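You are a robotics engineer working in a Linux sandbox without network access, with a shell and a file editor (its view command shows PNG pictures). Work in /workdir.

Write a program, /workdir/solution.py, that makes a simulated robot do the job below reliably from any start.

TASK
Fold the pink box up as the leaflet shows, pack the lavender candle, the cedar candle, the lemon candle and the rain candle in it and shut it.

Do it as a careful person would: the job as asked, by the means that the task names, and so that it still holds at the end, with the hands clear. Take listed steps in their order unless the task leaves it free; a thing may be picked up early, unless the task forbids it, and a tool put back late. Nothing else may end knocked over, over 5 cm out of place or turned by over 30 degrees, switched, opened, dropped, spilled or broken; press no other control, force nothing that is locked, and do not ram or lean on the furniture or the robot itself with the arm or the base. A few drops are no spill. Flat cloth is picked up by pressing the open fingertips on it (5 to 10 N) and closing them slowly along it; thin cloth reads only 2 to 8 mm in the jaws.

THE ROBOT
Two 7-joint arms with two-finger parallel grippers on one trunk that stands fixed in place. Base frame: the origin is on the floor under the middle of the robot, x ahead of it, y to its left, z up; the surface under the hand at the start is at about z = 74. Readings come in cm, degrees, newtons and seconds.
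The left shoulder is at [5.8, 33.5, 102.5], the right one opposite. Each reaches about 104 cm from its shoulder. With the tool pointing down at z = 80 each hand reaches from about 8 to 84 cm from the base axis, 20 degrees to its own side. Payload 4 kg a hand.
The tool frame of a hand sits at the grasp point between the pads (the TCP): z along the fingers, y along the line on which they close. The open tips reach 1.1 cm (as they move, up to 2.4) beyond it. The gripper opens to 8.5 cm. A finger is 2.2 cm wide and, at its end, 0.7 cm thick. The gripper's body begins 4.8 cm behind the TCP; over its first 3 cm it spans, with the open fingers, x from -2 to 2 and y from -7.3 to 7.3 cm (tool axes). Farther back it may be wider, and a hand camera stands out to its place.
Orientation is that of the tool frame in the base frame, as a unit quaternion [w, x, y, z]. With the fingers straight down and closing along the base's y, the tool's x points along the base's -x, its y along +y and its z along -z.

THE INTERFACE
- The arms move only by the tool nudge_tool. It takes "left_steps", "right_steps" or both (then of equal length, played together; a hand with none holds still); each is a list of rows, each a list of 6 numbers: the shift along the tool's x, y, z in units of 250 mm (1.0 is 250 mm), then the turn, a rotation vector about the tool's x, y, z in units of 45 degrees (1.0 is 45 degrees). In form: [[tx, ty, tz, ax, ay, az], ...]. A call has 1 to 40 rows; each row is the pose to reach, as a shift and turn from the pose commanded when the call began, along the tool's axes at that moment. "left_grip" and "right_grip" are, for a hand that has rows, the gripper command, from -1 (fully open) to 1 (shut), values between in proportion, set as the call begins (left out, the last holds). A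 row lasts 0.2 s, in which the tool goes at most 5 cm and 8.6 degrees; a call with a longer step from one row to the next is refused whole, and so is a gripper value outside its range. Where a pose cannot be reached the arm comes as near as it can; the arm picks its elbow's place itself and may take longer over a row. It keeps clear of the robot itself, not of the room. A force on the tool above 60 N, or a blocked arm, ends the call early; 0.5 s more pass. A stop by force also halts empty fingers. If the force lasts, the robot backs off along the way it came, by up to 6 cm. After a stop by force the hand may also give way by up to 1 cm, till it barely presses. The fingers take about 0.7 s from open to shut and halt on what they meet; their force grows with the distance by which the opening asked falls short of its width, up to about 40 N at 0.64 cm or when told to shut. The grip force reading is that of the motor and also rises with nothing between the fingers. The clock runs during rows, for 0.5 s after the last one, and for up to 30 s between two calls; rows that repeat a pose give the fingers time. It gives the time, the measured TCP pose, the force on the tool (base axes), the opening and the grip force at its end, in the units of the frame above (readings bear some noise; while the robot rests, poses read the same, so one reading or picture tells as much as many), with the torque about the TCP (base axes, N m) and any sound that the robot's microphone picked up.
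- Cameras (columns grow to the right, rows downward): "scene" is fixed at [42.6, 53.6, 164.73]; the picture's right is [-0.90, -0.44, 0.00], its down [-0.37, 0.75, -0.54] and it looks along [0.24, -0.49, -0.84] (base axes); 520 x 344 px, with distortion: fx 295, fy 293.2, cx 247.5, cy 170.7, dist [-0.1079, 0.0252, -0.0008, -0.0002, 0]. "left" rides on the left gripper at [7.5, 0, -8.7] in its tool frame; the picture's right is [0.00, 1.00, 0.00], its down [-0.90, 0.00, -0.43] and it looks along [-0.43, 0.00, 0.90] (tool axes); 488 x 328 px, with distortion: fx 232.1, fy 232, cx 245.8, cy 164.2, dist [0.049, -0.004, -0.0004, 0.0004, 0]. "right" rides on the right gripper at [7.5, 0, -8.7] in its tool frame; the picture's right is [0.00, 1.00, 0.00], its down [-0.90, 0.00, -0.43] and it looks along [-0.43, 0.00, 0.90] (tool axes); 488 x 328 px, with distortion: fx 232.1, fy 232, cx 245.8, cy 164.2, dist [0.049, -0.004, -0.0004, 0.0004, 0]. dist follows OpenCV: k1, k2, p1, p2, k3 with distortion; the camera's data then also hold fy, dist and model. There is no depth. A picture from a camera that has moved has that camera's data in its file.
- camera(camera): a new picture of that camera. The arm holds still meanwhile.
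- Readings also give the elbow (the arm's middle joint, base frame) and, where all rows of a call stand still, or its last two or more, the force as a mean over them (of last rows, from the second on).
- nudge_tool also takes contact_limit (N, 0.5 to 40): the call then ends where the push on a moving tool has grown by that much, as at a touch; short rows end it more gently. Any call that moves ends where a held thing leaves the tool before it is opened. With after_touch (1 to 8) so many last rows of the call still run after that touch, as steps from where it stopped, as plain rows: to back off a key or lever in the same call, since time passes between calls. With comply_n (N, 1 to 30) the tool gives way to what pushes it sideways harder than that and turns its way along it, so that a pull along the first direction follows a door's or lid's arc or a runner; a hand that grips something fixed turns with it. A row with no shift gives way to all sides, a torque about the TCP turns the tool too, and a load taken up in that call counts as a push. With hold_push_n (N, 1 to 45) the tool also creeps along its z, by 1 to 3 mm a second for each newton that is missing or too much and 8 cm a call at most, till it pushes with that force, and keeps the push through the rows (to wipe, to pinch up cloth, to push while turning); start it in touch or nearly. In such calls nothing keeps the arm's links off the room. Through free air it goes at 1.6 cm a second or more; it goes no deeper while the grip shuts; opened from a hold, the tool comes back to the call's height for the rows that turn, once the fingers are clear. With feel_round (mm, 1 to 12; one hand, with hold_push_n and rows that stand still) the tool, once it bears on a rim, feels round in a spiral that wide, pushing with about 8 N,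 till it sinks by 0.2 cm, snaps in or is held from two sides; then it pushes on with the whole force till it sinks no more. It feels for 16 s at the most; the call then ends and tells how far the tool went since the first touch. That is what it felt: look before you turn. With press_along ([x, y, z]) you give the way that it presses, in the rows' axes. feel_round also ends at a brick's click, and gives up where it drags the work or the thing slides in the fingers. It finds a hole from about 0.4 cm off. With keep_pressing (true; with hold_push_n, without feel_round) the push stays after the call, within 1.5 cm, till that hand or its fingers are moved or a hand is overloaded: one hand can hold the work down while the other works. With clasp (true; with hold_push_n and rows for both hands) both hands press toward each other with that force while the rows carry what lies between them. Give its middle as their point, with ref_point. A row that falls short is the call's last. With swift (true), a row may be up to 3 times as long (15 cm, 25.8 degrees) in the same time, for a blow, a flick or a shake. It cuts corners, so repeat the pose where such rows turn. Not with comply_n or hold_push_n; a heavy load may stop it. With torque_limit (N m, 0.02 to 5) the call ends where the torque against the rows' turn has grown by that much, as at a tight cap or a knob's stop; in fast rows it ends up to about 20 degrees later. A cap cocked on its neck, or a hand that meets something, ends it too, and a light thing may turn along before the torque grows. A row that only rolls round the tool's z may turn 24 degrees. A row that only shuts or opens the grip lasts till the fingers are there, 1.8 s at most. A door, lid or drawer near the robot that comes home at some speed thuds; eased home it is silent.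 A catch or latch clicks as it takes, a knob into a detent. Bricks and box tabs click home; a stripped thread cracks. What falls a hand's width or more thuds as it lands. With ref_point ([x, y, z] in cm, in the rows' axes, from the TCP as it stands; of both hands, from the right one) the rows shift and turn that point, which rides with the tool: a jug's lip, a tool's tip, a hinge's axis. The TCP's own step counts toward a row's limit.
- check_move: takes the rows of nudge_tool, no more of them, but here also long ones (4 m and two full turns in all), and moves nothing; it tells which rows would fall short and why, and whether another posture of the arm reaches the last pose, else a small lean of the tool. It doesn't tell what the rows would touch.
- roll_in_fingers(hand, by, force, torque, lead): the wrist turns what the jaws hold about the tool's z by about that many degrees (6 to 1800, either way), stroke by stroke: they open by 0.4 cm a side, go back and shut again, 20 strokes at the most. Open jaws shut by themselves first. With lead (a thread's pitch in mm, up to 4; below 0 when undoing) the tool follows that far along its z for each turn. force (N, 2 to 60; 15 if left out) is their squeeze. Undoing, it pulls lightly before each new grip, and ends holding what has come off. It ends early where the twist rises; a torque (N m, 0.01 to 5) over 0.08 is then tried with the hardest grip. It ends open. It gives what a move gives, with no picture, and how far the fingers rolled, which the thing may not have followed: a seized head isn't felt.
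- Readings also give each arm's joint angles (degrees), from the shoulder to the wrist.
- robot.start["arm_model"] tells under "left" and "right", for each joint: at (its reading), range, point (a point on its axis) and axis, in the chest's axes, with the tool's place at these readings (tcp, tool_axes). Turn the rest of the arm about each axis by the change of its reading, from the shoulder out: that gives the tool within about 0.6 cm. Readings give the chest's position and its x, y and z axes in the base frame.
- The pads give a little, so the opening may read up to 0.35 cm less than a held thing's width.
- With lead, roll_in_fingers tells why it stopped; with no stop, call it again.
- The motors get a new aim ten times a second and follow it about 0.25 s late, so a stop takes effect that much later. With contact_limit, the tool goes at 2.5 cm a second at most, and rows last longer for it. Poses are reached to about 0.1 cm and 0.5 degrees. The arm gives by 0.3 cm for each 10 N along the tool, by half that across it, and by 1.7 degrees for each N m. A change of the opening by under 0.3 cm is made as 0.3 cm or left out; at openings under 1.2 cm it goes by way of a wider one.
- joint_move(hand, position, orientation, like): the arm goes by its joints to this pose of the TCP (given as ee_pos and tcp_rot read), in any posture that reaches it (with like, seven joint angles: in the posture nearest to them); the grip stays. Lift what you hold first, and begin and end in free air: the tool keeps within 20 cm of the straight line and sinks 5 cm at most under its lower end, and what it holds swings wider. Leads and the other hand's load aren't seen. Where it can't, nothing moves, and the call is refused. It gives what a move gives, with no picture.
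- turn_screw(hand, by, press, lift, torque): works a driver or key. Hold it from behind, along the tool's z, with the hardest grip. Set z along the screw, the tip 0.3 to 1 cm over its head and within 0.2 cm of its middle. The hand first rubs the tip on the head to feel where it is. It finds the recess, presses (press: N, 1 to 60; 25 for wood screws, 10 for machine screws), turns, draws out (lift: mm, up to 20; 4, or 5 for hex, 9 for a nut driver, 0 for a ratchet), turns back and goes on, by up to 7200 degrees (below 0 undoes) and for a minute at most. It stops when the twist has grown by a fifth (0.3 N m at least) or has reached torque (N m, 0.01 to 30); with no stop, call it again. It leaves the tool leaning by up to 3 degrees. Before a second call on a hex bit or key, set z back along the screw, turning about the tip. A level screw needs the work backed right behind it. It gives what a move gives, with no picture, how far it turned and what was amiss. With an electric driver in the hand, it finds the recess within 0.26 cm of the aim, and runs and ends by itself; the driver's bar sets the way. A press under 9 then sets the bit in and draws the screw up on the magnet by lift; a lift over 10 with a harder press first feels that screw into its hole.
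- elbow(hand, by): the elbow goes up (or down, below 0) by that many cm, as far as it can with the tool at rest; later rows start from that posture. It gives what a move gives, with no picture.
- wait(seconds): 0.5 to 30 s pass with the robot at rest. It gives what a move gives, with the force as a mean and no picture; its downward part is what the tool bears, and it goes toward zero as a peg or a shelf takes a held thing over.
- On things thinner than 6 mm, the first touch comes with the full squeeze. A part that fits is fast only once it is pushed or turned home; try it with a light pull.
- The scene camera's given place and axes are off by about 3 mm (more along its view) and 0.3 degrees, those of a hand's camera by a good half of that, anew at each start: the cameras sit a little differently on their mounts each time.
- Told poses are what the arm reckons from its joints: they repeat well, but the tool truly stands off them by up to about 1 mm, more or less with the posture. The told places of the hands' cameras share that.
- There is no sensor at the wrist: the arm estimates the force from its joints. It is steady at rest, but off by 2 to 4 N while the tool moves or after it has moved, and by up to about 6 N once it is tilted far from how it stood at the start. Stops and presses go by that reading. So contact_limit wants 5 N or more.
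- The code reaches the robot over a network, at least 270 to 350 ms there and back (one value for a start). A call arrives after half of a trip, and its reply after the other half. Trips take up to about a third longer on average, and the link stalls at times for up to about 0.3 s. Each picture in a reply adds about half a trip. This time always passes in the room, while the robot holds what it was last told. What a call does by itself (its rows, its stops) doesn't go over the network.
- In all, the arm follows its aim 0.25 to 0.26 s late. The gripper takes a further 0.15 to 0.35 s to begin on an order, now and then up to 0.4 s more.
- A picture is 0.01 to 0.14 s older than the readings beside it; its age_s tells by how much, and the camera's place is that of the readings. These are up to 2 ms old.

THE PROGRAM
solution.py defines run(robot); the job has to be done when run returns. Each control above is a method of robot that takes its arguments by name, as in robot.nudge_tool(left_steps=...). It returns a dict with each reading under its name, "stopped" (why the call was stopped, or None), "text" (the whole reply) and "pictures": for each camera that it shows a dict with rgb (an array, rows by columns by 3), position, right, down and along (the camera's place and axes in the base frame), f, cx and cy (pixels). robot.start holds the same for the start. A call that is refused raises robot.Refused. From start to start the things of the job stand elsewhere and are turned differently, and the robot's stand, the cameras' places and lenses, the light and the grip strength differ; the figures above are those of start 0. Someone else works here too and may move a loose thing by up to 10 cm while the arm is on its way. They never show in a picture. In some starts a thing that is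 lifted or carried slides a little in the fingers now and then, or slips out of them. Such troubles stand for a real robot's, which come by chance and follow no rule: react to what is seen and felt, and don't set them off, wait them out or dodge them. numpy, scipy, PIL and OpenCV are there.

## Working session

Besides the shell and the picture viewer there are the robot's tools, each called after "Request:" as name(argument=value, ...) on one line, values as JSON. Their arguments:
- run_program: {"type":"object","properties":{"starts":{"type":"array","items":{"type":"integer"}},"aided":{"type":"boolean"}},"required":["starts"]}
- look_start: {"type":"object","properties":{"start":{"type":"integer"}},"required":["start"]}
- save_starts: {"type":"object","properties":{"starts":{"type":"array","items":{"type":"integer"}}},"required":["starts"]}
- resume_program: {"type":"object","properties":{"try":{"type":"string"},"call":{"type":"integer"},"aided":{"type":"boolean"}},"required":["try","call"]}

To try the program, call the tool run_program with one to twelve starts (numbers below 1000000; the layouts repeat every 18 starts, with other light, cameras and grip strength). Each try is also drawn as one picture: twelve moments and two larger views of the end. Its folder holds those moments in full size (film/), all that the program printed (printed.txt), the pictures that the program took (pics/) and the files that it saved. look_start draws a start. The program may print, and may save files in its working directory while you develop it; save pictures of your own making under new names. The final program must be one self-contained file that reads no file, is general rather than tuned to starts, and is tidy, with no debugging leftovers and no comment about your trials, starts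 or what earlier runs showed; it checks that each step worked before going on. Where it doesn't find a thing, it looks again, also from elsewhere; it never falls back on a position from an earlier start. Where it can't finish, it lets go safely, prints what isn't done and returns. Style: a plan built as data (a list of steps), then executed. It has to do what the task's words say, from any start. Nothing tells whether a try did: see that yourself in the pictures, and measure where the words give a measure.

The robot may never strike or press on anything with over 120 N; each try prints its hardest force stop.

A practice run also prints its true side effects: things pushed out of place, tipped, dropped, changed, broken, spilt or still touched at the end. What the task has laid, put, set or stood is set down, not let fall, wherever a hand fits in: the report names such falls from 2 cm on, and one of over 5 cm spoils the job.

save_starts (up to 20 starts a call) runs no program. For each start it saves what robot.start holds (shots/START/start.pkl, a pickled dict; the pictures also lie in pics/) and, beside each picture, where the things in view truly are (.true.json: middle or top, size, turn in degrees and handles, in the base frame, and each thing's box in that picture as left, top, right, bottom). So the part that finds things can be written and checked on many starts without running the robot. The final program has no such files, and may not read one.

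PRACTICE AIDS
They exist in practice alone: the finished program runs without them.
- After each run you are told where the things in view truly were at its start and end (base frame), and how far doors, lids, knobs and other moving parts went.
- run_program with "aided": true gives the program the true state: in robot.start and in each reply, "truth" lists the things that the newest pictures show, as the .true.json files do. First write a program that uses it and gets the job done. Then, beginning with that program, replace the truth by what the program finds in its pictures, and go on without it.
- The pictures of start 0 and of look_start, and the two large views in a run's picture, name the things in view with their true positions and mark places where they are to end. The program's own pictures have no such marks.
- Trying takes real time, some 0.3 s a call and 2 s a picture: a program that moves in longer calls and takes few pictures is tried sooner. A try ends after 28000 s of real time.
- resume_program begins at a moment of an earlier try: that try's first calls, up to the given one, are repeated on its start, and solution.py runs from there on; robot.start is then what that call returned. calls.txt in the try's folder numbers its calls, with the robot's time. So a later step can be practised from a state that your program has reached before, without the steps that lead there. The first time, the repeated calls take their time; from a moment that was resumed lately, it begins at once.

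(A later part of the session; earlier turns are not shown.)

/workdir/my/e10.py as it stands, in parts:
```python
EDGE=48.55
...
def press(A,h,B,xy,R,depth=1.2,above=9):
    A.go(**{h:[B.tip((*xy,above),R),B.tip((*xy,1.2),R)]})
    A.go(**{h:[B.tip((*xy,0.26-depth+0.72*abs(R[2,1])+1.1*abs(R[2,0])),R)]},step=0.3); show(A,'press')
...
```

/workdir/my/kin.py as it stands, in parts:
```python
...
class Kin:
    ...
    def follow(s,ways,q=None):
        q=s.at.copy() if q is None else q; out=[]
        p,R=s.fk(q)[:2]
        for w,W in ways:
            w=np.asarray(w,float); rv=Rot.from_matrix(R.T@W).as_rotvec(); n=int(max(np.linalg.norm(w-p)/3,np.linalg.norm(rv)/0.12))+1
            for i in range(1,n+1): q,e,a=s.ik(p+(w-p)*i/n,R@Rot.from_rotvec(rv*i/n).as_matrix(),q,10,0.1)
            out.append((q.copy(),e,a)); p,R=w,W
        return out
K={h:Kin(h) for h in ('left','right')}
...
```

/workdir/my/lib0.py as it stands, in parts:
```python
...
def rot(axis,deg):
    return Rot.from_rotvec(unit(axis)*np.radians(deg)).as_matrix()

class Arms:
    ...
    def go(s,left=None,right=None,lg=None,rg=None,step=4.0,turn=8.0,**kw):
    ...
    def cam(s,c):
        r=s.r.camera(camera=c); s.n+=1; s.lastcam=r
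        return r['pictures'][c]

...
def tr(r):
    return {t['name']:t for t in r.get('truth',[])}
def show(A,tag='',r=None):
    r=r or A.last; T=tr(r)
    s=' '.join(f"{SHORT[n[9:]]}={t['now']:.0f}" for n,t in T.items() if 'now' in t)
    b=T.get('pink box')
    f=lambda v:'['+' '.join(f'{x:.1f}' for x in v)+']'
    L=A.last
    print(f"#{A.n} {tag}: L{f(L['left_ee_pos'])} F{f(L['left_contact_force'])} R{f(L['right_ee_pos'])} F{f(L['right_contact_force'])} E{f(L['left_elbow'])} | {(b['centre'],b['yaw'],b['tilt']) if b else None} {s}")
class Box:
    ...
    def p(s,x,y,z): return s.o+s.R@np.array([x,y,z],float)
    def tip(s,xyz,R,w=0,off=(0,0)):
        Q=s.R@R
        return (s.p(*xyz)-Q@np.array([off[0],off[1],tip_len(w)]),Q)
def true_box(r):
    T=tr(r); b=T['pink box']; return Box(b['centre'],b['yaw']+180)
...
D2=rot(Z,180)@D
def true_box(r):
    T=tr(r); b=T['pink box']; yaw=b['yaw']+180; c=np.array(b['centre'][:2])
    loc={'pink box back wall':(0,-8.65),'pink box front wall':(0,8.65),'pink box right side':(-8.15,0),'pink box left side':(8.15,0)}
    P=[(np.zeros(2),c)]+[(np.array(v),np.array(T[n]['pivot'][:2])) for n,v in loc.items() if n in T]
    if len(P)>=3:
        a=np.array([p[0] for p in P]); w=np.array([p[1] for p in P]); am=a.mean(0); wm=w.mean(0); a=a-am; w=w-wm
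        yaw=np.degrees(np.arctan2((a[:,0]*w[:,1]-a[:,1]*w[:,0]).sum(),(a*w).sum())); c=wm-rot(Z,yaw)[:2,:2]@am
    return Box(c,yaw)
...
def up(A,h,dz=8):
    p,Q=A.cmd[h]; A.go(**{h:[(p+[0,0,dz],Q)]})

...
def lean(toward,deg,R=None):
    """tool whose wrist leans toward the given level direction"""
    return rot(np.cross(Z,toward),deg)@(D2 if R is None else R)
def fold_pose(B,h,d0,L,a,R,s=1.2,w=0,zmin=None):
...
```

Request:
resume_program(try="020_start0", call=218, aided=true)

```text
start 0: the program ran to its end; ended at 547 s after 39 calls; force stops 1, the hardest at 64 N; side effects: sampler lid is still touched; picture: runs/021_start0/film.png
truly, at the start (base frame, cm): pink box middle [66.9, 6.4, 74.1], turned -179.0 degrees; lavender candle middle [66.6, 41.9, 75.7], turned 0.0 degrees; pink box inside top [66.9, 6.3, 74.3], turned -179.0 degrees; cedar candle middle [58.1, 38.6, 75.7], turned -152.0 degrees; lemon candle middle [62.7, -34.8, 75.7], turned -153.0 degrees; rain candle middle [74.3, -32.1, 75.7], turned 71.0 degrees; pink box right lid wing middle [57.5, -15.9, 74.1], turned to 0.0 degrees (shut 90.0, open 0.0); pink box right front ear middle [56.1, 17.6, 74.1], turned to -0.0 degrees (shut 90.0, open 0.0); pink box right back ear middle [56.3, -4.8, 74.1], turned to 0.0 degrees (shut 90.0, open 0.0); pink box lid middle [67.2, -15.5, 74.1], turned to 0.0 degrees (shut 90.0, open 0.0); pink box lid flap middle [67.3, -25.7, 74.1], turned to 0.0 degrees (shut 90.0, open 0.0); pink box inner wall middle [66.7, 23.4, 74.1], turned to -0.0 degrees (shut 90.0, open 0.0); pink box back wall middle [67.0, -4.8, 74.1], turned to -0.0 degrees (shut 90.0, open 0.0); pink box wall top middle [66.8, 20.6, 74.1], turned to -0.0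 degrees (shut 90.0, open 0.0); pink box front wall middle [66.8, 17.7, 74.1], turned to -0.0 degrees (shut 90.0, open 0.0); pink box right side middle [56.2, 6.3, 74.1], turned to -0.0 degrees (shut 90.0, open 0.0)
truly, at the end (base frame, cm): pink box middle [53.5, 7.0, 74.2], turned 179.0 degrees; lavender candle middle [66.6, 41.9, 75.7], turned 0.0 degrees; pink box inside top [53.5, 6.8, 74.3], turned 179.0 degrees; cedar candle middle [58.1, 38.6, 75.7], turned -152.0 degrees; lemon candle middle [62.7, -34.8, 75.7], turned -153.0 degrees; rain candle middle [74.3, -32.1, 75.7], turned 71.0 degrees; pink box lid middle [53.1, -14.9, 74.1], turned to 0.0 degrees (shut 90.0, open 0.0); pink box right lid wing middle [45.1, -15.1, 76.1], turned to 82.1 degrees (shut 90.0, open 0.0); pink box back wall middle [53.3, -4.2, 74.1], turned to -0.0 degrees (shut 90.0, open 0.0); pink box right back ear middle [48.0, -1.8, 76.7], turned to 77.6 degrees (shut 90.0, open 0.0); pink box left lid wing middle [60.9, -15.4, 76.1], turned to 86.2 degrees (shut 90.0, open 0.0); pink box left back ear middle [58.7, -1.9, 76.7], turned to 80.8 degrees (shut 90.0, open 0.0); pink box lid flap middle [52.9, -25.2, 74.2], turned to 0.5 degrees (shut 90.0, open 0.0); pink box right side middle [45.4, 7.2, 76.7], turned to 89.7 degrees (shut 90.0, open 0.0); pink box left side middle [61.7, 6.8, 76.7], turned to 89.7 degrees (shut 90.0, open 0.0); pink box inner wall middle [53.7, 15.0, 76.7], turned to 84.8 degrees (shut 90.0, open 0.0)
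truly, parts that move: pink box right lid wing turns from 90 (shut) to 0 (open) degrees: 0 at the start, 0 to 151.8 on the way, 82.1 at the end; pink box right front ear turns from 90 (shut) to 0 (open) degrees: -0 at the start, -0 to 89.6 on the way, 89.6 at the end; pink box right back ear turns from 90 (shut) to 0 (open) degrees: 0 at the start, -1.2 to 149.8 on the way, 77.6 at the end; pink box lid turns from 90 (shut) to 0 (open) degrees: 0 at the start, -0.9 to 0.1 on the way, 0 at the end; pink box lid flap turns from 90 (shut) to 0 (open) degrees: 0 at the start, 0 to 0.6 on the way, 0.5 at the end; pink box inner wall turns from 90 (shut) to 0 (open) degrees: -0 at the start, -0 to 90.3 on the way, 84.8 at the end; pink box back wall turns from 90 (shut) to 0 (open) degrees: -0 at the start, -0.2 to 0.1 on the way, -0 at the end; pink box wall top turns from 90 (shut) to 0 (open) degrees: -0 at the start, -0 to 94.6 on the way, 94.4 at the end
3.5, 7.2, 74.2], 180.0, 0) nW=127 FLAP=0 LID=-0 fW=23 nBE=78 BW=-0 fBE=81 nS=90 fS=90 nFE=90
#25 130: L[47.2 -14.4 79.3] F[-2.7 3.7 3.2] R[55.9 -21.1 76.4] F[1.5 -1.5 18.6] E[35.2 16.1 127.6] | ([53.5, 7.2, 74.2], 180.0, 0) nW=136 FLAP=0 LID=-0 fW=23 nBE=78 BW=-0 fBE=81 nS=90 fS=90 nFE=90
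#26 140: L[47.8 -14.4 79.0] F[-3.0 3.2 2.9] R[55.9 -21.1 76.4] F[1.3 -1.7 18.8] E[37.4 17.8 126.0] | ([53.5, 7.2, 74.2], 180.0, 0) nW=144 FLAP=0 LID=-0 fW=23 BW=-0 nBE=78 fBE=81 nS=90 fS=90 nFE=90
#27 150: L[48.3 -14.4 78.6] F[-2.2 0.8 3.2] R[55.9 -21.1 76.4] F[1.7 -1.3 18.4] E[39.2 18.9 124.1] | ([53.5, 7.2, 74.1], 180.0, 0) nW=152 FLAP=0 LID=-0 fW=23 BW=-0 nBE=78 fBE=81 nS=90 fS=90 nFE=90
#28 released: L[39.3 -12.4 88.1] F[-0.5 2.0 -0.3] R[55.9 -21.1 76.4] F[1.5 -1.5 18.6] E[27.5 18.6 135.7] | ([53.5, 7.2, 74.2], 180.0, 0) FLAP=0 LID=-0 fW=23 nW=82 BW=-0 nBE=78 fBE=81 nS=90 fS=90 nFE=90
== end of s_nw call 29
#32 press: L[51.2 -10.9 76.5] F[-3.7 4.5 14.2] R[67.1 -18.9 84.3] F[-1.5 0.0 -0.3] E[44.3 29.0 119.5] | ([53.4, 7.1, 74.2], 180.0, 0) LID=0 nW=82 BW=-0 nBE=78 fW=23 fBE=81 FLAP=0 nS=90 fS=90 IW=85
#33 beside: L[51.2 -10.9 76.5] F[-3.9 4.8 14.8] R[67.2 -19.0 76.8] F[0.5 -0.5 0.8] E[44.3 29.0 119.5] | ([53.4, 7.1, 74.2], 180.0, 0) LID=0 fW=23 nW=82 BW=-0 nBE=78 fBE=81 FLAP=0 nS=90 fS=90 IW=85
#34 110: L[51.2 -10.9 76.5] F[-4.1 4.1 14.7] R[61.3 -18.5 79.2] F[6.4 0.0 1.1] E[44.3 29.0 119.4] | ([53.5, 7.0, 74.2], 179.0, 0) fW=105 LID=0 nW=82 BW=-0 nBE=78 fBE=81 FLAP=0 nS=90 fS=90 IW=85
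#35 120: L[51.2 -10.9 76.5] F[-4.1 3.9 14.4] R[60.8 -18.5 79.1] F[6.5 0.7 -0.3] E[44.3 29.0 119.4] | ([53.5, 7.0, 74.2], 179.0, 0) fW=113 LID=0 nW=82 BW=-0 nBE=78 FLAP=0 fBE=81 nS=90 fS=90 IW=85
#36 130: L[51.2 -10.9 76.5] F[-4.1 3.9 14.5] R[60.4 -18.4 78.9] F[5.5 -0.4 0.2] E[44.3 29.0 119.4] | ([53.5, 7.0, 74.2], 179.0, 0) fW=124 LID=0 nW=82 BW=-0 nBE=78 FLAP=0 fBE=81 nS=90 fS=90 IW=85
#37 140: L[51.2 -10.9 76.5] F[-4.1 3.8 14.5] R[58.2 -18.4 78.5] F[3.3 -1.6 2.7] E[44.3 29.0 119.4] | ([53.5, 7.0, 74.2], 179.0, 0) fW=154 LID=0 nW=82 BW=-0 FLAP=0 nBE=78 fBE=81 nS=90 fS=90 IW=85
#38 150: L[51.2 -10.9 76.5] F[-4.1 3.7 14.3] R[57.7 -18.3 78.0] F[1.3 -2.1 2.5] E[44.3 29.0 119.4] | ([53.5, 7.0, 74.2], 179.0, 0) fW=161 LID=0 nW=82 BW=-0 FLAP=0 nBE=78 fBE=81 nS=90 fS=90 IW=85
#39 released: L[51.2 -10.9 76.5] F[-3.9 3.5 14.0] R[65.1 -18.8 85.3] F[-0.9 0.5 -0.6] E[44.3 29.0 119.4] | ([53.5, 7.0, 74.2], 179.0, 0) LID=0 nW=82 BW=-0 nBE=78 fW=86 fBE=81 FLAP=0 nS=90 fS=90 IW=85
== end of s_fw call 39
```

```bash
cd /workdir; head -24 runs/021_start0/printed.txt | cut -c1-190; tail -1 runs/021_start0/calls.txt
cat > my/e11.py <<'E'
exec_base=True
def s_flap(A):
    B=true_box(A.last)
    R=lean(-Y,45,lean(-X,8)); x=-5.6
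    F=lambda a,x,s=1.3: fold_pose(B,(x,-30.1,0.13),-Y,4.35,a,lean(-Y,45-max(0,a-90)*0.35,lean(-X,8)),s)
    out=lambda P,d: (P[0]+B.R@np.array(d),P[1])
    A.go(right=[B.tip((10,-30,12),lean(-Y,30)),B.tip((x,-37,10),R),out(F(-10,x),(0,-3,3))])
    A.go(right=[out(F(-10,x),(0,-3,0)),F(-10,x)],step=1); show(A,'below')
    path=[F(a,np.interp(a,[40,80],[x,0])) for a in range(0,171,10)]
    A.go(right=path[:12],step=0.7); show(A,'110')
    for i in range(12,len(path)):
        A.go(right=[path[i]],step=0.4); show(A,f'{i*10}')
    A.go(right=path[:6:-1]+[B.tip((0,-36,8),R)],step=1.5); show(A,'released')
    up(A,'left',10); show(A,'free'); A.cam('scene'); A.cam('right')
STAGES=[s_flap]
E
cat my/lib0.py my/e10.py my/e11.py > solution.py
```

```text
box [53.03227501  7.78903181 74.        ] 8.448758973518153
#3 pressed: L[53.0 8.0 76.7] F[-2.0 2.7 11.8] R[56.6 -16.4 76.7] F[-2.6 -0.7 11.3] E[34.4 20.8 131.0] | ([53.0, 7.8, 74.1], -171.0, 0) LID=0 IW=85 FLAP=1 fS=90 nS=90 FW=90 WT=94 fFE=90 nFE=9
#4 dragged: L[52.7 7.3 76.7] F[0.1 3.9 9.2] R[52.9 -17.4 76.7] F[3.8 0.4 9.5] E[34.8 21.2 130.8] | ([52.6, 7.2, 74.1], -177.0, 0) LID=-0 IW=85 fS=90 FLAP=1 nS=90 FW=90 WT=94 nW=0 fFE=90 nFE=
#5 up: L[52.6 7.2 85.5] F[0.4 2.3 -0.4] R[52.5 -17.4 85.5] F[-0.7 0.6 0.8] E[30.9 23.0 134.9] | ([52.6, 7.2, 74.2], -177.0, 0) WT=94 LID=0 IW=85 fS=90 nS=90 FW=90 fFE=90 nFE=90 fBE=81 nBE=78
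box [52.56847924  7.16574806 74.        ] 3.140698714798345
#7 pressed: L[52.6 7.3 76.7] F[-3.9 3.3 12.4] R[54.0 -17.3 76.7] F[-3.1 -1.4 12.1] E[34.6 21.1 130.9] | ([52.6, 7.2, 74.1], -177.0, 0) LID=0 IW=85 FLAP=1 fS=90 nS=90 FW=90 WT=94 fFE=90 nFE=9
#8 dragged: L[52.6 7.2 76.7] F[-1.1 3.1 11.0] R[53.0 -17.4 76.7] F[6.0 0.4 9.0] E[34.7 21.1 130.9] | ([52.6, 7.1, 74.1], -179.0, 0) LID=-0 IW=85 FLAP=1 fS=90 nS=90 FW=90 WT=94 fFE=90 nFE=90 
#9 up: L[52.6 7.2 85.4] F[0.3 0.8 -0.8] R[52.6 -17.4 85.3] F[0.3 0.1 -0.1] E[30.8 22.8 134.9] | ([52.5, 7.0, 74.2], -179.0, 0) WT=94 LID=-0 IW=85 fS=90 nS=90 FW=90 fFE=90 nFE=90 FLAP=1 fBE=8
box [52.52026853  7.03797386 74.        ] 1.1994844762362418
#11 pressed: L[52.5 7.3 76.7] F[-3.2 3.0 11.3] R[53.1 -17.4 76.7] F[-2.2 -0.3 11.2] E[34.7 21.0 130.9] | ([52.5, 7.0, 74.1], -179.0, 0) LID=0 IW=85 FLAP=1 fS=90 nS=90 FW=90 WT=94 fFE=90 nFE=
#12 dragged: L[52.6 7.2 76.7] F[-3.3 3.1 10.9] R[53.0 -17.4 76.7] F[5.0 1.0 8.9] E[34.7 21.1 130.8] | ([52.6, 7.0, 74.1], -179.0, 0) LID=-0 IW=85 FLAP=1 fS=90 nS=90 FW=90 WT=94 fFE=90 nFE=90
#13 up: L[52.6 7.2 85.4] F[-0.3 0.7 -0.4] R[52.6 -17.4 85.3] F[0.5 -0.1 0.9] E[30.8 22.8 134.9] | ([52.5, 7.0, 74.2], -179.0, 0) WT=94 LID=-0 IW=85 fS=90 nS=90 FW=90 fFE=90 nFE=90 FLAP=1 fBE
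== end of s_slide call 13
#15 press: L[52.5 7.2 85.4] F[-0.3 0.8 0.1] R[63.1 -17.9 76.5] F[-4.9 -1.4 14.0] E[30.8 22.8 134.9] | ([52.5, 7.0, 74.2], -179.0, 0) fW=-0 WT=94 LID=0 IW=85 nS=90 fS=90 FW=90 FLAP=1 nFE=90 f
#16 below: L[39.0 -13.8 73.9] F[-1.2 3.6 -1.4] R[63.1 -17.9 76.5] F[-5.3 -1.5 14.7] E[25.1 3.3 125.4] | ([52.5, 7.0, 74.2], -179.0, 0) fW=-0 nW=0 LID=0 FLAP=1 nBE=78 BW=-0 fBE=81 nS=90 fS=90
#17 tip: L[50.6 -13.7 91.3] F[-2.3 3.7 -2.0] R[63.3 -17.8 76.7] F[-3.6 -0.5 16.4] E[26.5 14.9 134.5] | ([57.3, 7.2, 81.4], -179.0, 64) nW=3 fW=62 LID=-1 FLAP=1 nBE=78 BW=-0 fBE=81 nS=90 fS=9
#19 down: L[38.9 -13.7 73.9] F[0.3 2.7 -2.7] R[63.2 -17.8 76.6] F[-3.8 -0.8 15.3] E[24.7 3.2 125.5] | ([53.4, 7.2, 76.7], 180.0, 18) fW=18 nW=2 LID=-0 FLAP=1 fBE=81 BW=-0 nBE=78 nS=90 fS=90 
#20 free: L[39.0 -13.7 73.9] F[-0.1 3.1 -2.5] R[63.1 -17.9 84.5] F[-0.5 -0.8 0.1] E[24.7 3.2 125.5] | ([52.9, 7.1, 74.2], -180.0, 0) nW=1 fW=23 LID=-0 nBE=78 FLAP=0 BW=0 fBE=81 nS=90 fS=90 n
== end of s_tip2 call 20
#22 press: L[39.0 -13.7 73.9] F[0.2 2.6 -2.1] R[55.7 -21.1 76.5] F[-3.2 -2.0 19.5] E[24.7 3.2 125.5] | ([52.9, 7.1, 74.2], -180.0, 0) nW=1 FLAP=0 LID=-0 fW=23 nBE=78 BW=-0 fBE=81 nS=90 fS=90
#23 110: L[45.6 -14.5 79.6] F[-4.7 1.3 -1.6] R[55.9 -21.1 76.4] F[1.6 -1.3 18.4] E[30.9 12.6 129.6] | ([53.5, 7.2, 74.2], 180.0, 0) nW=120 FLAP=0 LID=-0 fW=23 nBE=78 BW=-0 fBE=81 nS=90 fS=90
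#24 120: L[46.5 -14.4 79.6] F[-2.4 1.5 2.0] R[55.9 -21.1 76.4] F[2.1 -1.0 18.0] E[33.0 14.6 129.0] | ([53.5, 7.2, 74.2], 180.0, 0) nW=127 FLAP=0 LID=-0 fW=23 nBE=78 BW=-0 fBE=81 nS=90 fS=90 
#25 130: L[47.2 -14.4 79.3] F[-2.7 3.7 3.2] R[55.9 -21.1 76.4] F[1.5 -1.5 18.6] E[35.2 16.1 127.6] | ([53.5, 7.2, 74.2], 180.0, 0) nW=136 FLAP=0 LID=-0 fW=23 nBE=78 BW=-0 fBE=81 nS=90 fS=90 
#26 140: L[47.8 -14.4 79.0] F[-3.0 3.2 2.9] R[55.9 -21.1 76.4] F[1.3 -1.7 18.8] E[37.4 17.8 126.0] | ([53.5, 7.2, 74.2], 180.0, 0) nW=144 FLAP=0 LID=-0 fW=23 BW=-0 nBE=78 fBE=81 nS=90 fS=90 
257 546.5 s nudge_tool
```

Request:
resume_program(try="021_start0", call=257, aided=true)

```text
start 0: the program ran to its end; ended at 572 s after 13 calls; force stops 0; side effects: none; picture: runs/022_start0/film.png
truly, at the start (base frame, cm): pink box middle [66.9, 6.4, 74.1], turned -179.0 degrees; lavender candle middle [66.6, 41.9, 75.7], turned 0.0 degrees; pink box inside top [66.9, 6.3, 74.3], turned -179.0 degrees; cedar candle middle [58.1, 38.6, 75.7], turned -152.0 degrees; lemon candle middle [62.7, -34.8, 75.7], turned -153.0 degrees; rain candle middle [74.3, -32.1, 75.7], turned 71.0 degrees; pink box right lid wing middle [57.5, -15.9, 74.1], turned to 0.0 degrees (shut 90.0, open 0.0); pink box right front ear middle [56.1, 17.6, 74.1], turned to -0.0 degrees (shut 90.0, open 0.0); pink box right back ear middle [56.3, -4.8, 74.1], turned to 0.0 degrees (shut 90.0, open 0.0); pink box lid middle [67.2, -15.5, 74.1], turned to 0.0 degrees (shut 90.0, open 0.0); pink box lid flap middle [67.3, -25.7, 74.1], turned to 0.0 degrees (shut 90.0, open 0.0); pink box inner wall middle [66.7, 23.4, 74.1], turned to -0.0 degrees (shut 90.0, open 0.0); pink box back wall middle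 [67.0, -4.8, 74.1], turned to -0.0 degrees (shut 90.0, open 0.0); pink box wall top middle [66.8, 20.6, 74.1], turned to -0.0 degrees (shut 90.0, open 0.0); pink box front wall middle [66.8, 17.7, 74.1], turned to -0.0 degrees (shut 90.0, open 0.0); pink box right side middle [56.2, 6.3, 74.1], turned to -0.0 degrees (shut 90.0, open 0.0)
truly, at the end (base frame, cm): pink box middle [53.2, 7.2, 74.2], turned -180.0 degrees; lavender candle middle [66.6, 41.9, 75.7], turned 0.0 degrees; pink box inside top [53.2, 7.0, 74.3], turned -180.0 degrees; cedar candle middle [58.1, 38.6, 75.7], turned -152.0 degrees; lemon candle middle [62.7, -34.8, 75.7], turned -153.0 degrees; rain candle middle [74.3, -32.1, 75.7], turned 71.0 degrees; pink box lid flap middle [53.4, -22.8, 76.3], turned to 92.7 degrees (shut 90.0, open 0.0); pink box right lid wing middle [45.3, -15.1, 76.1], turned to 82.1 degrees (shut 90.0, open 0.0); pink box lid middle [53.3, -14.8, 74.1], turned to 0.0 degrees (shut 90.0, open 0.0); pink box right back ear middle [47.9, -1.8, 76.7], turned to 77.6 degrees (shut 90.0, open 0.0); pink box back wall middle [53.3, -4.1, 74.2], turned to -0.0 degrees (shut 90.0, open 0.0); pink box left lid wing middle [61.1, -15.1, 76.1], turned to 86.1 degrees (shut 90.0, open 0.0); pink box left back ear middle [58.6, -1.6, 76.7], turned to 80.8 degrees (shut 90.0, open 0.0); pink box right side middle [45.0, 7.1, 76.7], turned to 89.7 degrees (shut 90.0, open 0.0); pink box left side middle [61.4, 7.2, 76.7], turned to 89.7 degrees (shut 90.0, open 0.0); pink box wall top middle [53.2, 15.5, 79.2], turned to 94.4 degrees (shut 90.0, open 0.0)
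truly, parts that move: pink box right lid wing turns from 90 (shut) to 0 (open) degrees: 0 at the start, 0 to 151.8 on the way, 82.1 at the end; pink box right front ear turns from 90 (shut) to 0 (open) degrees: -0 at the start, -0 to 89.6 on the way, 89.6 at the end; pink box right back ear turns from 90 (shut) to 0 (open) degrees: 0 at the start, 0 to 77.7 on the way, 77.6 at the end; pink box lid turns from 90 (shut) to 0 (open) degrees: 0 at the start, -0.9 to 0 on the way, 0 at the end; pink box lid flap turns from 90 (shut) to 0 (open) degrees: 0 at the start, 0 to 171.3 on the way, 92.7 at the end; pink box inner wall turns from 90 (shut) to 0 (open) degrees: -0 at the start, -0 to 84.8 on the way, 84.8 at the end; pink box back wall turns from 90 (shut) to 0 (open) degrees: -0 at the start, -0.2 to 0.1 on the way, -0 at the end; pink box wall top turns from 90 (shut) to 0 (open) degrees: -0 at the start, -0 to 94.4 on the way, 94.4 at the end
#2 below: L[51.2 -10.9 76.5] F[-4.1 3.6 14.4] R[46.9 -28.5 73.3] F[0.5 0.3 -0.5] E[44.3 29.0 119.5] | ([53.5, 7.0, 74.2], 179.0, 0) LID=0 FLAP=0 nW=82 BW=-0 nBE=78 fW=86 fBE=81 nS=90 fS=90 IW=85
#3 110: L[51.4 -10.9 76.6] F[-1.4 3.0 12.3] R[52.7 -23.6 79.1] F[-0.5 -4.7 1.0] E[44.3 29.0 119.5] | ([53.3, 7.1, 74.2], -180.0, 0) FLAP=114 LID=0 nW=82 BW=-0 nBE=78 fW=86 fBE=81 nS=90 fS=90 IW=85
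#4 120: L[51.4 -10.9 76.6] F[-1.3 3.1 12.5] R[52.6 -22.9 79.0] F[-0.6 -3.0 0.1] E[44.3 29.0 119.5] | ([53.3, 7.1, 74.2], -180.0, 0) FLAP=124 LID=0 nW=82 BW=-0 nBE=78 fW=86 fBE=81 nS=90 fS=90 IW=85
#5 130: L[51.4 -10.9 76.6] F[-1.4 3.2 12.5] R[52.6 -22.3 78.7] F[-1.1 -2.7 1.7] E[44.3 29.0 119.5] | ([53.3, 7.1, 74.2], -180.0, 0) FLAP=133 LID=0 nW=82 BW=-0 nBE=78 fW=86 fBE=81 nS=90 fS=90 IW=85
#6 140: L[51.4 -10.9 76.6] F[-1.3 2.9 12.4] R[52.6 -21.7 78.5] F[-1.4 -1.1 1.9] E[44.3 29.0 119.5] | ([53.3, 7.1, 74.2], -180.0, 0) FLAP=143 LID=0 nW=82 BW=-0 nBE=78 fW=86 fBE=81 nS=90 fS=90 IW=85
#7 150: L[51.4 -10.9 76.6] F[-1.5 3.2 12.8] R[52.6 -21.2 78.1] F[-0.7 -2.9 1.0] E[44.3 29.0 119.5] | ([53.3, 7.1, 74.2], -180.0, 0) FLAP=152 LID=0 nW=82 BW=-0 nBE=78 fW=86 fBE=81 nS=90 fS=90 IW=85
#8 160: L[51.4 -10.9 76.6] F[-1.3 3.0 12.5] R[52.6 -20.8 77.7] F[-0.9 -2.3 1.4] E[44.3 29.0 119.5] | ([53.3, 7.1, 74.2], -180.0, 0) FLAP=161 LID=0 nW=82 BW=-0 nBE=78 fW=86 fBE=81 nS=90 fS=90 IW=85
#9 170: L[51.4 -10.9 76.6] F[-1.0 2.7 12.0] R[52.6 -20.4 77.3] F[0.1 -1.0 2.5] E[44.3 29.0 119.5] | ([53.3, 7.1, 74.2], -180.0, 0) FLAP=171 LID=0 nW=82 BW=-0 nBE=78 fW=86 fBE=81 nS=90 fS=90 IW=85
#10 released: L[51.4 -10.9 76.6] F[-1.3 3.1 12.7] R[52.4 -30.7 83.7] F[-0.7 -1.3 -0.4] E[44.3 29.0 119.5] | ([53.3, 7.1, 74.2], -180.0, 0) LID=0 nW=82 BW=-0 nBE=78 fW=86 FLAP=93 fBE=81 nS=90 fS=90 IW=85
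off left 1.1 0.4 [5.7, 60.1, -59.8, 80.4, 41.6, 46.9, -64.3]
#11 free: L[51.1 -10.8 85.4] F[-1.4 2.4 0.0] R[52.4 -30.7 83.7] F[-1.0 -1.3 -0.4] E[42.1 30.3 124.0] | ([53.2, 7.2, 74.2], -180.0, 0) FLAP=93 nW=82 LID=0 nBE=78 BW=-0 fW=86 fBE=81 nS=90 fS=90 WT=94
== end of s_flap call 13
```

```bash
cd /workdir; tail -1 runs/022_start0/calls.txt
cat > my/e12.py <<'E'
def s_bw(A):
    B=true_box(A.last)
    press(A,'left',B,(0,-1),lean(Y,12),above=11)
    B=true_box(A.last)
    R=lean(-Y,45,lean(-X,8)); x=-6
    F=lambda a,x: fold_pose(B,(x,-8.65,0.13),-Y,21.45,a,R,2.0)
    out=lambda P,d: (P[0]+B.R@np.array(d),P[1])
    A.go(right=[out(F(-2,x),(0,-3,5)),out(F(-2,x),(0,-3,0)),F(-2,x)],step=1); show(A,'below')
    path=[F(a,np.interp(a,[10,40],[x,0])) for a in range(0,101,5)]
    for i,j in ((0,10),(10,17),(17,19),(19,21)):
        A.go(right=path[i:j],step=1.5); show(A,f'{j*5-5}')
    A.go(right=path[:5:-1]+[out(path[6],(0,-5,0)),out(path[6],(0,-8,14))],step=2.5); show(A,'released')
    up(A,'left',12); show(A,'free'); A.cam('scene')
def s_back(A):
    B=true_box(A.last); G=Box([EDGE+14,B.o[1]],0)
    P=lambda B,x,z: B.tip((x,-2,z),D2,8.5)
    A.go(left=[P(B,-11.5,12)],lg=8.5)
    A.go(left=[P(B,-11.5,2.5),P(B,-9.4,2.5)],step=2)
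    A.go(left=[P(G,-9.4,2.5)],step=1); show(A,'pushed')
    A.go(left=[P(G,-11.5,2.5),P(G,-11.5,15)]); show(A,'up')
T0={'lavender':(66.6,41.9),'cedar':(58.1,38.6),'lemon':(62.7,-34.8),'rain':(74.3,-32.1)}
def s_pack(A):
    B=true_box(A.last)
    for n,h,sx,sy in (('lavender','left',1,1),('cedar','left',-1,1),('rain','right',1,-1),('lemon','right',-1,-1)):
        c=T0[n]; s=1 if h=='left' else -1
        Rg=rot(Z,45*sx*sy)@D2; Rg=lean(-X,10,Rg) if c[0]>70 else Rg
        hi=74+(16 if h=='left' else 27)
        A.go(**{h:[([c[0],c[1],hi],Rg),([c[0],c[1],82],Rg)],h[0]+'g':8.5})
        A.go(**{h:[([c[0],c[1],76.6],Rg)]},step=1.5)
        A.go(**{h[0]+'g':4.6}); A.go(**{h[0]+'g':4.6}); print(n,A.last[h+'_width'],A.last[h+'_gripper_force'])
        A.go(**{h:[([c[0],c[1],hi],Rg)]}); show(A,'lifted')
        Q=B.R@Rg
        A.go(**{h:[(B.p(3.1*sx,3.1*sy,hi-74),Q),(B.p(3.1*sx,3.1*sy,8),Q)]})
        A.go(**{h:[(B.p(3.1*sx,3.1*sy,2.95),Q)]},step=1); show(A,'set')
        A.go(**{h[0]+'g':6.0})
        A.go(**{h:[(B.p(3.1*sx,3.1*sy,hi-74),Q)]},step=3); print(tr(A.last).get(n+' candle'))
        if sx<0: A.go(**{h:[([55,s*30,hi],D2)],h[0]+'g':0})
    A.cam('scene')
STAGES=[s_bw,s_back,s_pack]
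E
cat my/lib0.py my/e10.py my/e12.py > solution.py
```

```text
270 571.9 s camera
```

Request:
resume_program(try="022_start0", call=270, aided=true)

```text
start 0: the program ran to its end; ended at 703 s after 53 calls; force stops 0; side effects: none; picture: runs/023_start0/film.png
truly, at the start (base frame, cm): pink box middle [66.9, 6.4, 74.1], turned -179.0 degrees; lavender candle middle [66.6, 41.9, 75.7], turned 0.0 degrees; pink box inside top [66.9, 6.3, 74.3], turned -179.0 degrees; cedar candle middle [58.1, 38.6, 75.7], turned -152.0 degrees; lemon candle middle [62.7, -34.8, 75.7], turned -153.0 degrees; rain candle middle [74.3, -32.1, 75.7], turned 71.0 degrees; pink box right lid wing middle [57.5, -15.9, 74.1], turned to 0.0 degrees (shut 90.0, open 0.0); pink box right front ear middle [56.1, 17.6, 74.1], turned to -0.0 degrees (shut 90.0, open 0.0); pink box right back ear middle [56.3, -4.8, 74.1], turned to 0.0 degrees (shut 90.0, open 0.0); pink box lid middle [67.2, -15.5, 74.1], turned to 0.0 degrees (shut 90.0, open 0.0); pink box lid flap middle [67.3, -25.7, 74.1], turned to 0.0 degrees (shut 90.0, open 0.0); pink box inner wall middle [66.7, 23.4, 74.1], turned to -0.0 degrees (shut 90.0, open 0.0); pink box back wall middle [67.0, -4.8, 74.1], turned to -0.0 degrees (shut 90.0, open 0.0); pink box wall top middle [66.8, 20.6, 74.1], turned to -0.0 degrees (shut 90.0, open 0.0); pink box front wall middle [66.8, 17.7, 74.1], turned to -0.0 degrees (shut 90.0, open 0.0); pink box right side middle [56.2, 6.3, 74.1], turned to -0.0 degrees (shut 90.0, open 0.0)
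truly, at the end (base frame, cm): pink box middle [62.6, 7.1, 74.1], turned 180.0 degrees; lemon candle middle [59.5, 3.9, 76.0], turned -153.0 degrees; pink box lid flap middle [62.5, -21.6, 81.4], turned to 86.2 degrees (shut 90.0, open 0.0); pink box right side middle [54.4, 7.1, 76.7], turned to 89.7 degrees (shut 90.0, open 0.0); pink box right lid wing middle [54.6, -14.1, 78.7], turned to 82.0 degrees (shut 90.0, open 0.0); pink box lid middle [62.5, -14.4, 76.8], turned to 18.8 degrees (shut 90.0, open 0.0); pink box left lid wing middle [70.4, -14.1, 78.8], turned to 86.1 degrees (shut 90.0, open 0.0); pink box right back ear middle [57.2, -1.8, 76.7], turned to 77.7 degrees (shut 90.0, open 0.0); pink box left back ear middle [67.9, -1.7, 76.7], turned to 80.8 degrees (shut 90.0, open 0.0); pink box back wall middle [62.6, -4.2, 74.1], turned to 0.0 degrees (shut 90.0, open 0.0)
truly, parts that move: pink box right lid wing turns from 90 (shut) to 0 (open) degrees: 0 at the start, 0 to 82.1 on the way, 82 at the end; pink box right front ear turns from 90 (shut) to 0 (open) degrees: -0 at the start, -0 to -0 on the way, -0 at the end; pink box right back ear turns from 90 (shut) to 0 (open) degrees: 0 at the start, 0 to 78 on the way, 77.7 at the end; pink box lid turns from 90 (shut) to 0 (open) degrees: 0 at the start, 0 to 42.7 on the way, 18.8 at the end; pink box lid flap turns from 90 (shut) to 0 (open) degrees: 0 at the start, 0 to 171.3 on the way, 86.2 at the end; pink box inner wall turns from 90 (shut) to 0 (open) degrees: -0 at the start, -0 to 84.8 on the way, 84.8 at the end; pink box back wall turns from 90 (shut) to 0 (open) degrees: -0 at the start, -0 to -0 on the way, 0 at the end; pink box wall top turns from 90 (shut) to 0 (open) degrees: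 -0 at the start, -0 to 94.4 on the way, 94.4 at the end
| ([62.6, 7.1, 74.2], 180.0, 0) nS=90 nBE=78 BW=-0 IW=85 WT=94 FW=90 fBE=81 fS=90 fFE=90 nW=82
#14 up: L[51.0 5.1 90.2] F[0.0 1.4 -1.4] R[51.0 -28.7 98.3] F[-1.3 -1.0 1.2] E[37.4 32.2 130.5] | ([62.6, 7.1, 74.2], 180.0, 0) nS=90 nBE=78 WT=94 IW=85 FW=90 FLAP=86 BW=-0 nW=82 fBE=81 fFE=90
== end of s_back call 14
lavender 5.04 19.4
#19 lifted: L[66.6 41.9 89.9] F[-0.5 0.8 -1.5] R[51.0 -28.7 98.3] F[-0.8 -0.9 0.9] E[36.4 49.2 126.6] | ([62.6, 7.1, 74.2], 180.0, 0) FLAP=86 nW=82 LID=19 WT=94 FW=90 fFE=90 IW=85 fW=86 nBE=78 BW=-0
#21 set: L[65.6 10.1 76.9] F[0.5 0.6 0.1] R[51.0 -28.7 98.3] F[-1.0 -0.3 1.0] E[44.3 30.1 119.7] | ([62.6, 7.1, 74.1], 180.0, 0) fFE=90 IW=85 fS=90 FW=90 WT=94 nS=90 fBE=81 nBE=78 BW=-0 FLAP=86
{'name': 'lavender candle', 'centre': [65.7, 10.2, 76.0], 'size': [5.1, 5.1, 3.4], 'yaw': 0.0, 'tilt': 0, 'foot_top_z': [74.3, 77.7]}
cedar 5.08 22.4
#28 lifted: L[58.0 38.6 90.0] F[-0.9 1.8 -2.4] R[51.0 -28.7 98.3] F[-0.7 -0.5 0.7] E[31.8 55.0 127.4] | ([62.6, 7.1, 74.1], 180.0, 0) FLAP=86 nW=82 WT=94 FW=90 IW=85 LID=19 fFE=90 fW=86 nS=90 nBE=78
#30 set: L[59.5 10.2 76.9] F[-0.3 0.1 0.9] R[51.0 -28.7 98.3] F[-0.4 -0.5 0.7] E[44.4 35.3 119.6] | ([62.6, 7.1, 74.1], 180.0, 0) IW=85 nS=90 FW=90 WT=94 fFE=90 fS=90 nBE=78 fBE=81 BW=-0 FLAP=86
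{'name': 'cedar candle', 'centre': [59.5, 10.2, 76.0], 'size': [5.1, 5.1, 3.4], 'yaw': -152.0, 'tilt': 0, 'foot_top_z': [74.3, 77.7]}
rain 5.04 19.0
#38 lifted: L[55.0 30.0 90.0] F[1.1 0.3 -0.5] R[74.3 -32.0 101.0] F[-0.3 1.5 -1.2] E[31.7 48.3 132.1] | ([62.6, 7.1, 74.1], 180.0, 0) WT=94 FW=90 IW=85 fFE=90 FLAP=86 nS=90 fW=86 fS=90 LID=19 nBE=78
#40 set: L[55.0 30.0 90.0] F[0.5 1.0 -0.2] R[65.8 3.9 77.3] F[0.4 1.8 3.9] E[31.7 48.3 132.1] | ([62.6, 7.1, 74.1], 180.0, 0) fS=90 fBE=81 BW=0 nBE=78 IW=85 fFE=90 nS=90 WT=94 FW=90 LID=19
{'name': 'rain candle', 'centre': [65.8, 4.0, 76.0], 'size': [5.1, 5.1, 3.4], 'yaw': 72.0, 'tilt': 0, 'foot_top_z': [74.3, 77.7]}
lemon 5.08 22.2
#47 lifted: L[55.0 30.0 89.9] F[-0.1 1.4 -0.8] R[62.7 -34.8 101.0] F[-0.3 0.2 -1.6] E[31.7 48.3 132.1] | ([62.6, 7.1, 74.1], 180.0, 0) WT=94 FW=90 IW=85 fFE=90 FLAP=86 nS=90 fS=90 fW=86 nW=82 LID=19
#49 set: L[55.0 30.0 90.0] F[-0.4 1.2 -0.3] R[59.5 3.9 77.0] F[-0.9 0.2 2.4] E[31.7 48.3 132.1] | ([62.6, 7.1, 74.1], 180.0, 0) nS=90 nBE=78 BW=0 fBE=81 IW=85 fS=90 WT=94 FW=90 fFE=90 LID=19
{'name': 'lemon candle', 'centre': [59.5, 3.9, 76.0], 'size': [5.1, 5.1, 3.4], 'yaw': -153.0, 'tilt': 0, 'foot_top_z': [74.3, 77.7]}
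== end of s_pack call 53
```

```bash
cd /workdir; head -14 runs/023_start0/printed.txt | cut -c1-210; tail -1 runs/023_start0/calls.txt
```

```text
off left 1.06 0.4 [-6.0, 60.9, -52.8, 91.4, 48.7, 46.2, -61.0]
#2 press: L[53.2 6.6 76.6] F[-3.9 5.8 19.9] R[52.4 -30.7 83.7] F[-1.5 -1.2 -0.2] E[42.2 37.6 123.4] | ([53.2, 7.2, 74.1], -180.0, 0) nS=90 fS=90 IW=85 FW=90 WT=94 fBE=81 nBE=78 fFE=90 FLAP=93 BW=0
#3 below: L[53.2 6.6 76.6] F[-3.5 5.4 19.5] R[46.9 -23.5 72.8] F[-1.6 -2.8 -0.5] E[42.2 37.6 123.4] | ([53.2, 7.1, 74.1], -180.0, 0) FLAP=93 nS=90 fS=90 IW=85 nW=82 FW=90 WT=94 fBE=81 nBE=78 fFE=90
#4 45: L[53.2 6.6 76.6] F[-3.3 5.2 19.6] R[53.0 -17.4 88.7] F[-0.8 -1.6 -0.5] E[42.2 37.6 123.4] | ([53.2, 7.1, 74.1], -180.0, 0) FLAP=93 nS=90 fS=90 IW=85 LID=43 FW=90 WT=94 fBE=81 nBE=78 fFE=90
#5 80: L[53.2 6.6 76.6] F[-3.2 5.0 19.5] R[53.0 -7.1 94.4] F[0.0 -2.3 -0.5] E[42.2 37.6 123.4] | ([53.2, 7.1, 74.1], -180.0, 0) nS=90 fS=90 IW=85 FW=90 WT=94 fBE=81 nBE=78 fFE=90 BW=0 nW=82
#6 90: L[53.2 6.6 76.6] F[-2.9 4.8 19.2] R[52.9 -3.1 95.3] F[-1.3 -1.7 0.7] E[42.2 37.6 123.4] | ([53.3, 7.1, 74.1], -180.0, 0) nS=90 fS=90 IW=85 FW=90 WT=94 fBE=81 nBE=78 fFE=90 BW=0 LID=20
#7 100: L[53.2 6.6 76.6] F[-3.0 5.0 19.5] R[52.9 0.3 95.0] F[-1.8 -0.4 0.7] E[42.2 37.6 123.4] | ([53.3, 7.1, 74.1], -180.0, 0) nS=90 fS=90 IW=85 FW=90 WT=94 fBE=81 nBE=78 fFE=90 BW=0 LID=20
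#8 released: L[53.3 6.5 76.7] F[-2.7 4.9 19.5] R[51.0 -28.7 98.4] F[-0.5 -1.1 0.0] E[42.2 37.6 123.4] | ([53.3, 7.1, 74.1], -180.0, 0) nS=90 fS=90 IW=85 FW=90 WT=94 fBE=81 nBE=78 fFE=90 BW=-0 FLAP=86
#9 free: L[53.1 6.6 87.6] F[-1.4 2.5 -1.1] R[51.0 -28.7 98.3] F[-1.1 -0.7 0.5] E[38.6 39.0 128.4] | ([53.2, 7.1, 74.2], -179.0, 0) WT=94 nS=90 fS=90 IW=85 FW=90 nBE=78 fBE=81 fFE=90 BW=-0 FLAP=86
== end of s_bw call 10
#13 pushed: L[53.1 5.1 77.6] F[-2.9 0.8 1.1] R[51.0 -28.7 98.3] F[-1.3 -1.0 1.0] E[42.0 30.2 124.1] | ([62.6, 7.1, 74.2], 180.0, 0) nS=90 nBE=78 BW=-0 IW=85 WT=94 FW=90 fBE=81 fS=90 fFE=90 nW=82
#14 up: L[51.0 5.1 90.2] F[0.0 1.4 -1.4] R[51.0 -28.7 98.3] F[-1.3 -1.0 1.2] E[37.4 32.2 130.5] | ([62.6, 7.1, 74.2], 180.0, 0) nS=90 nBE=78 WT=94 IW=85 FW=90 FLAP=86 BW=-0 nW=82 fBE=81 fFE=90
== end of s_back call 14
lavender 5.04 19.4
323 703.2 s camera
```

View /workdir/runs/023_start0/film.png

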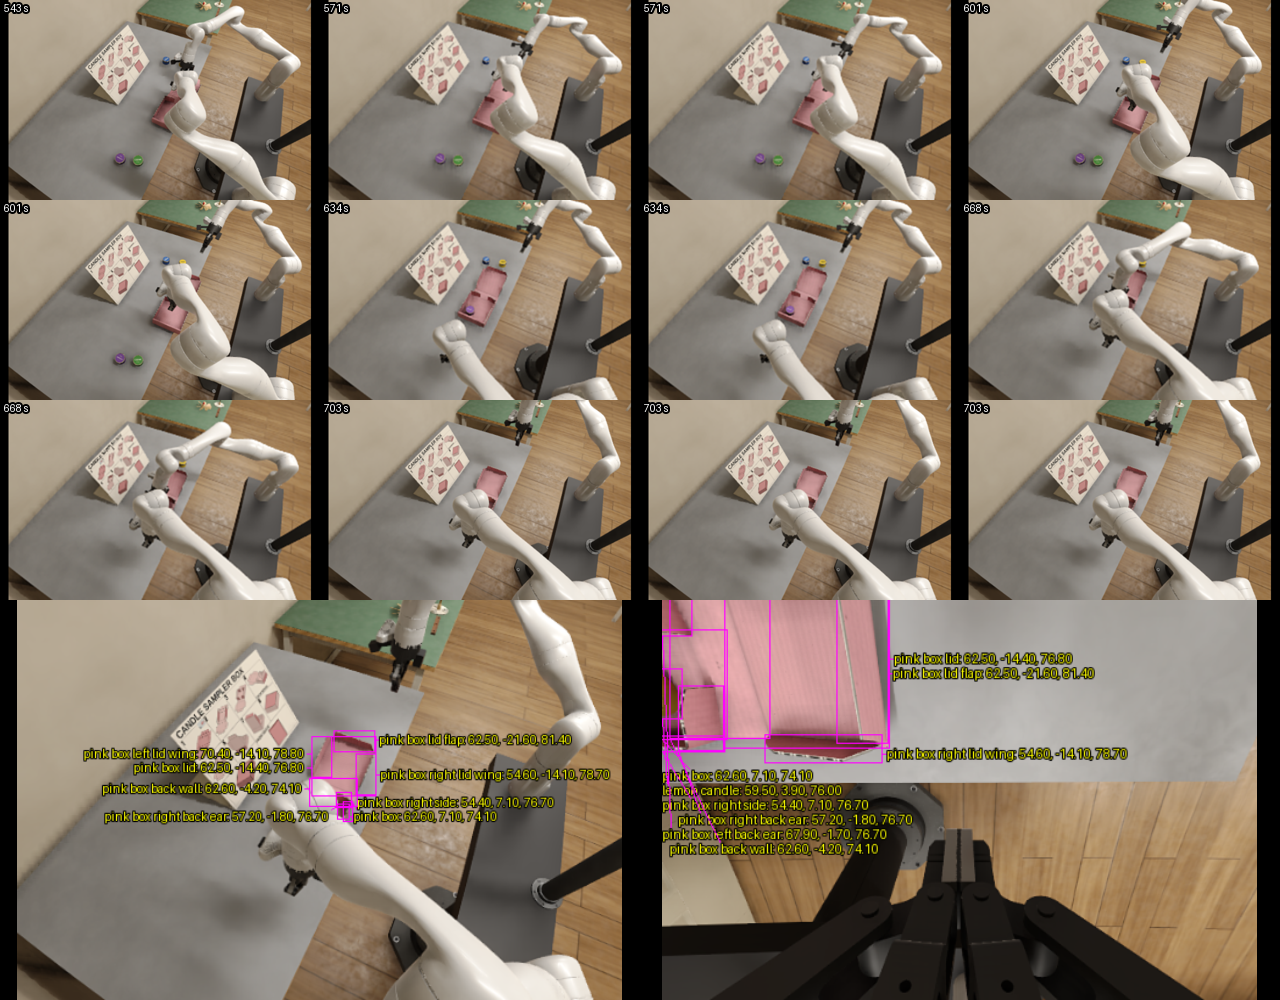

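```bash
cd /workdir; python3 - <<'E'
import sys; sys.path.insert(0,'my')
from kin import *
for h in K: print(h,np.degrees(K[h].rg).round().tolist())
def RNs(s,a=40,R=None,b=12): return lean(s*Y,b,lean(-X,a,R))
for edge in (48.5,53.7):
  for y0 in (4,10):
    B=Box([edge+4,y0],0)
    for name,R0,seq in (('D2',D2,[-90,-180]),('D',D,[0]),('D-45',rot(Z,-45)@D,[-45]),('D+45',rot(Z,45)@D,[45])):
        R=RNs(-1,40,R0)
        ways=[([50,-20,100],rot(Z,a)@D) for a in seq]+[B.tip((-12,-12,8),R),B.tip((-7,-12.5,-1.5),R),B.tip((-7,-12,2),R),B.tip((-7,-9.5,3.5),R)]
        o=K['right'].follow(ways)
        print(edge,y0,name,[(round(e,1),round(a)) for q,e,a in o[-4:]],np.degrees(o[-3][0]).round(),np.degrees(o[-1][0]).round())
E
python3 - <<'E'
import cv2
im=cv2.imread('/workdir/shots/4/pics/000_scene.png'); im2=cv2.imread('/workdir/shots/8/pics/000_scene.png')
cv2.imwrite('/workdir/my/z.png',cv2.resize(im2,None,fx=2.5,fy=2.5,interpolation=cv2.INTER_CUBIC))
E
```

```text
left [[-175.0, 175.0], [-126.0, 126.0], [-175.0, 175.0], [2.0, 145.0], [-175.0, 175.0], [-117.0, 117.0], [-175.0, 175.0]]
right [[-175.0, 175.0], [-126.0, 126.0], [-175.0, 175.0], [2.0, 145.0], [-175.0, 175.0], [-117.0, 117.0], [-175.0, 175.0]]
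48.5 4 D2 [(np.float64(0.9), 2), (np.float64(0.0), 0), (np.float64(0.0), 0), (np.float64(0.0), 0)] [ 33.  55. -18. 140. -35. -60. -12.] [ 37.  44. -18. 137. -47. -49.  -4.]
48.5 4 D [(np.float64(0.0), 0), (np.float64(0.0), 0), (np.float64(0.0), 0), (np.float64(0.0), 0)] [ 22.  60. -34. 140. 139.  70.   1.] [ 23.  50. -39. 136. 127.  61.   8.]
48.5 4 D-45 [(np.float64(0.0), 0), (np.float64(0.0), 0), (np.float64(0.0), 0), (np.float64(0.0), 0)] [ 28.  57. -25. 140. 142.  64. -51.] [ 29.  46. -29. 136. 130.  55. -42.]
48.5 4 D+45 [(np.float64(0.0), 0), (np.float64(0.0), 0), (np.float64(0.0), 0), (np.float64(0.0), 0)] [ 14.  66. -45. 139. 136.  78.  55.] [ 16.  56. -50. 136. 125.  71.  61.]
48.5 10 D2 [(np.float64(0.0), 0), (np.float64(0.0), 0), (np.float64(0.0), 0), (np.float64(0.0), 0)] [  94.   68.   57.  133.   26.  -36. -105.] [  96.   57.   57.  130.   32.  -23. -106.]
48.5 10 D [(np.float64(0.0), 0), (np.float64(0.0), 0), (np.float64(0.0), 0), (np.float64(0.0), 0)] [ 38.  54. -21. 131. 133.  56.  -5.] [ 41.  45. -22. 128. 121.  48.   6.]
48.5 10 D-45 [(np.float64(0.0), 0), (np.float64(0.0), 0), (np.float64(0.0), 0), (np.float64(0.0), 0)] [ 46.  52. -11. 132. 137.  50. -57.] [ 50.  43. -10. 128. 124.  41. -45.]
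48.5 10 D+45 [(np.float64(0.0), 0), (np.float64(0.0), 0), (np.float64(0.0), 0), (np.float64(0.0), 0)] [ 23.  64. -44. 131. 129.  72.  56.] [ 24.  55. -48. 127. 118.  67.  63.]
53.7 4 D2 [(np.float64(0.0), 0), (np.float64(0.0), 0), (np.float64(0.0), 0), (np.float64(0.0), 0)] [ 72.  61.  45. 135.  16. -43. -78.] [ 76.  51.  47. 132.  19. -30. -78.]
53.7 4 D [(np.float64(0.0), 0), (np.float64(0.0), 0), (np.float64(0.0), 0), (np.float64(0.0), 0)] [ 21.  55. -25. 133. 144.  56.   2.] [ 23.  46. -28. 130. 132.  48.  10.]
53.7 4 D-45 [(np.float64(0.0), 0), (np.float64(0.0), 0), (np.float64(0.0), 0), (np.float64(0.0), 0)] [ 26.  53. -18. 133. 147.  53. -49.] [ 29.  45. -20. 130. 135.  44. -40.]
53.7 4 D+45 [(np.float64(0.0), 0), (np.float64(0.0), 0), (np.float64(0.0), 0), (np.float64(0.0), 0)] [  6.  66. -47. 132. 138.  71.  66.] [  8.  58. -52. 129. 126.  66.  71.]
53.7 10 D2 [(np.float64(0.0), 0), (np.float64(0.0), 0), (np.float64(0.0), 0), (np.float64(0.0), 0)] [ 82.  63.  50. 127.  22. -33. -92.] [ 84.  54.  50. 124.  27. -20. -93.]
53.7 10 D [(np.float64(0.0), 0), (np.float64(0.0), 0), (np.float64(0.0), 0), (np.float64(0.0), 0)] [ 32.  54. -20. 126. 135.  50.   2.] [ 36.  46. -20. 122. 123.  43.  12.]
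53.7 10 D-45 [(np.float64(0.0), 0), (np.float64(0.0), 0), (np.float64(0.0), 0), (np.float64(0.0), 0)] [ 40.  52. -10. 126. 140.  44. -52.] [ 44.  44.  -8. 122. 127.  35. -41.]
53.7 10 D+45 [(np.float64(0.0), 0), (np.float64(0.0), 0), (np.float64(0.0), 0), (np.float64(0.0), 0)] [ 15.  65. -47. 125. 131.  68.  66.] [ 17.  58. -50. 121. 120.  64.  73.]
```

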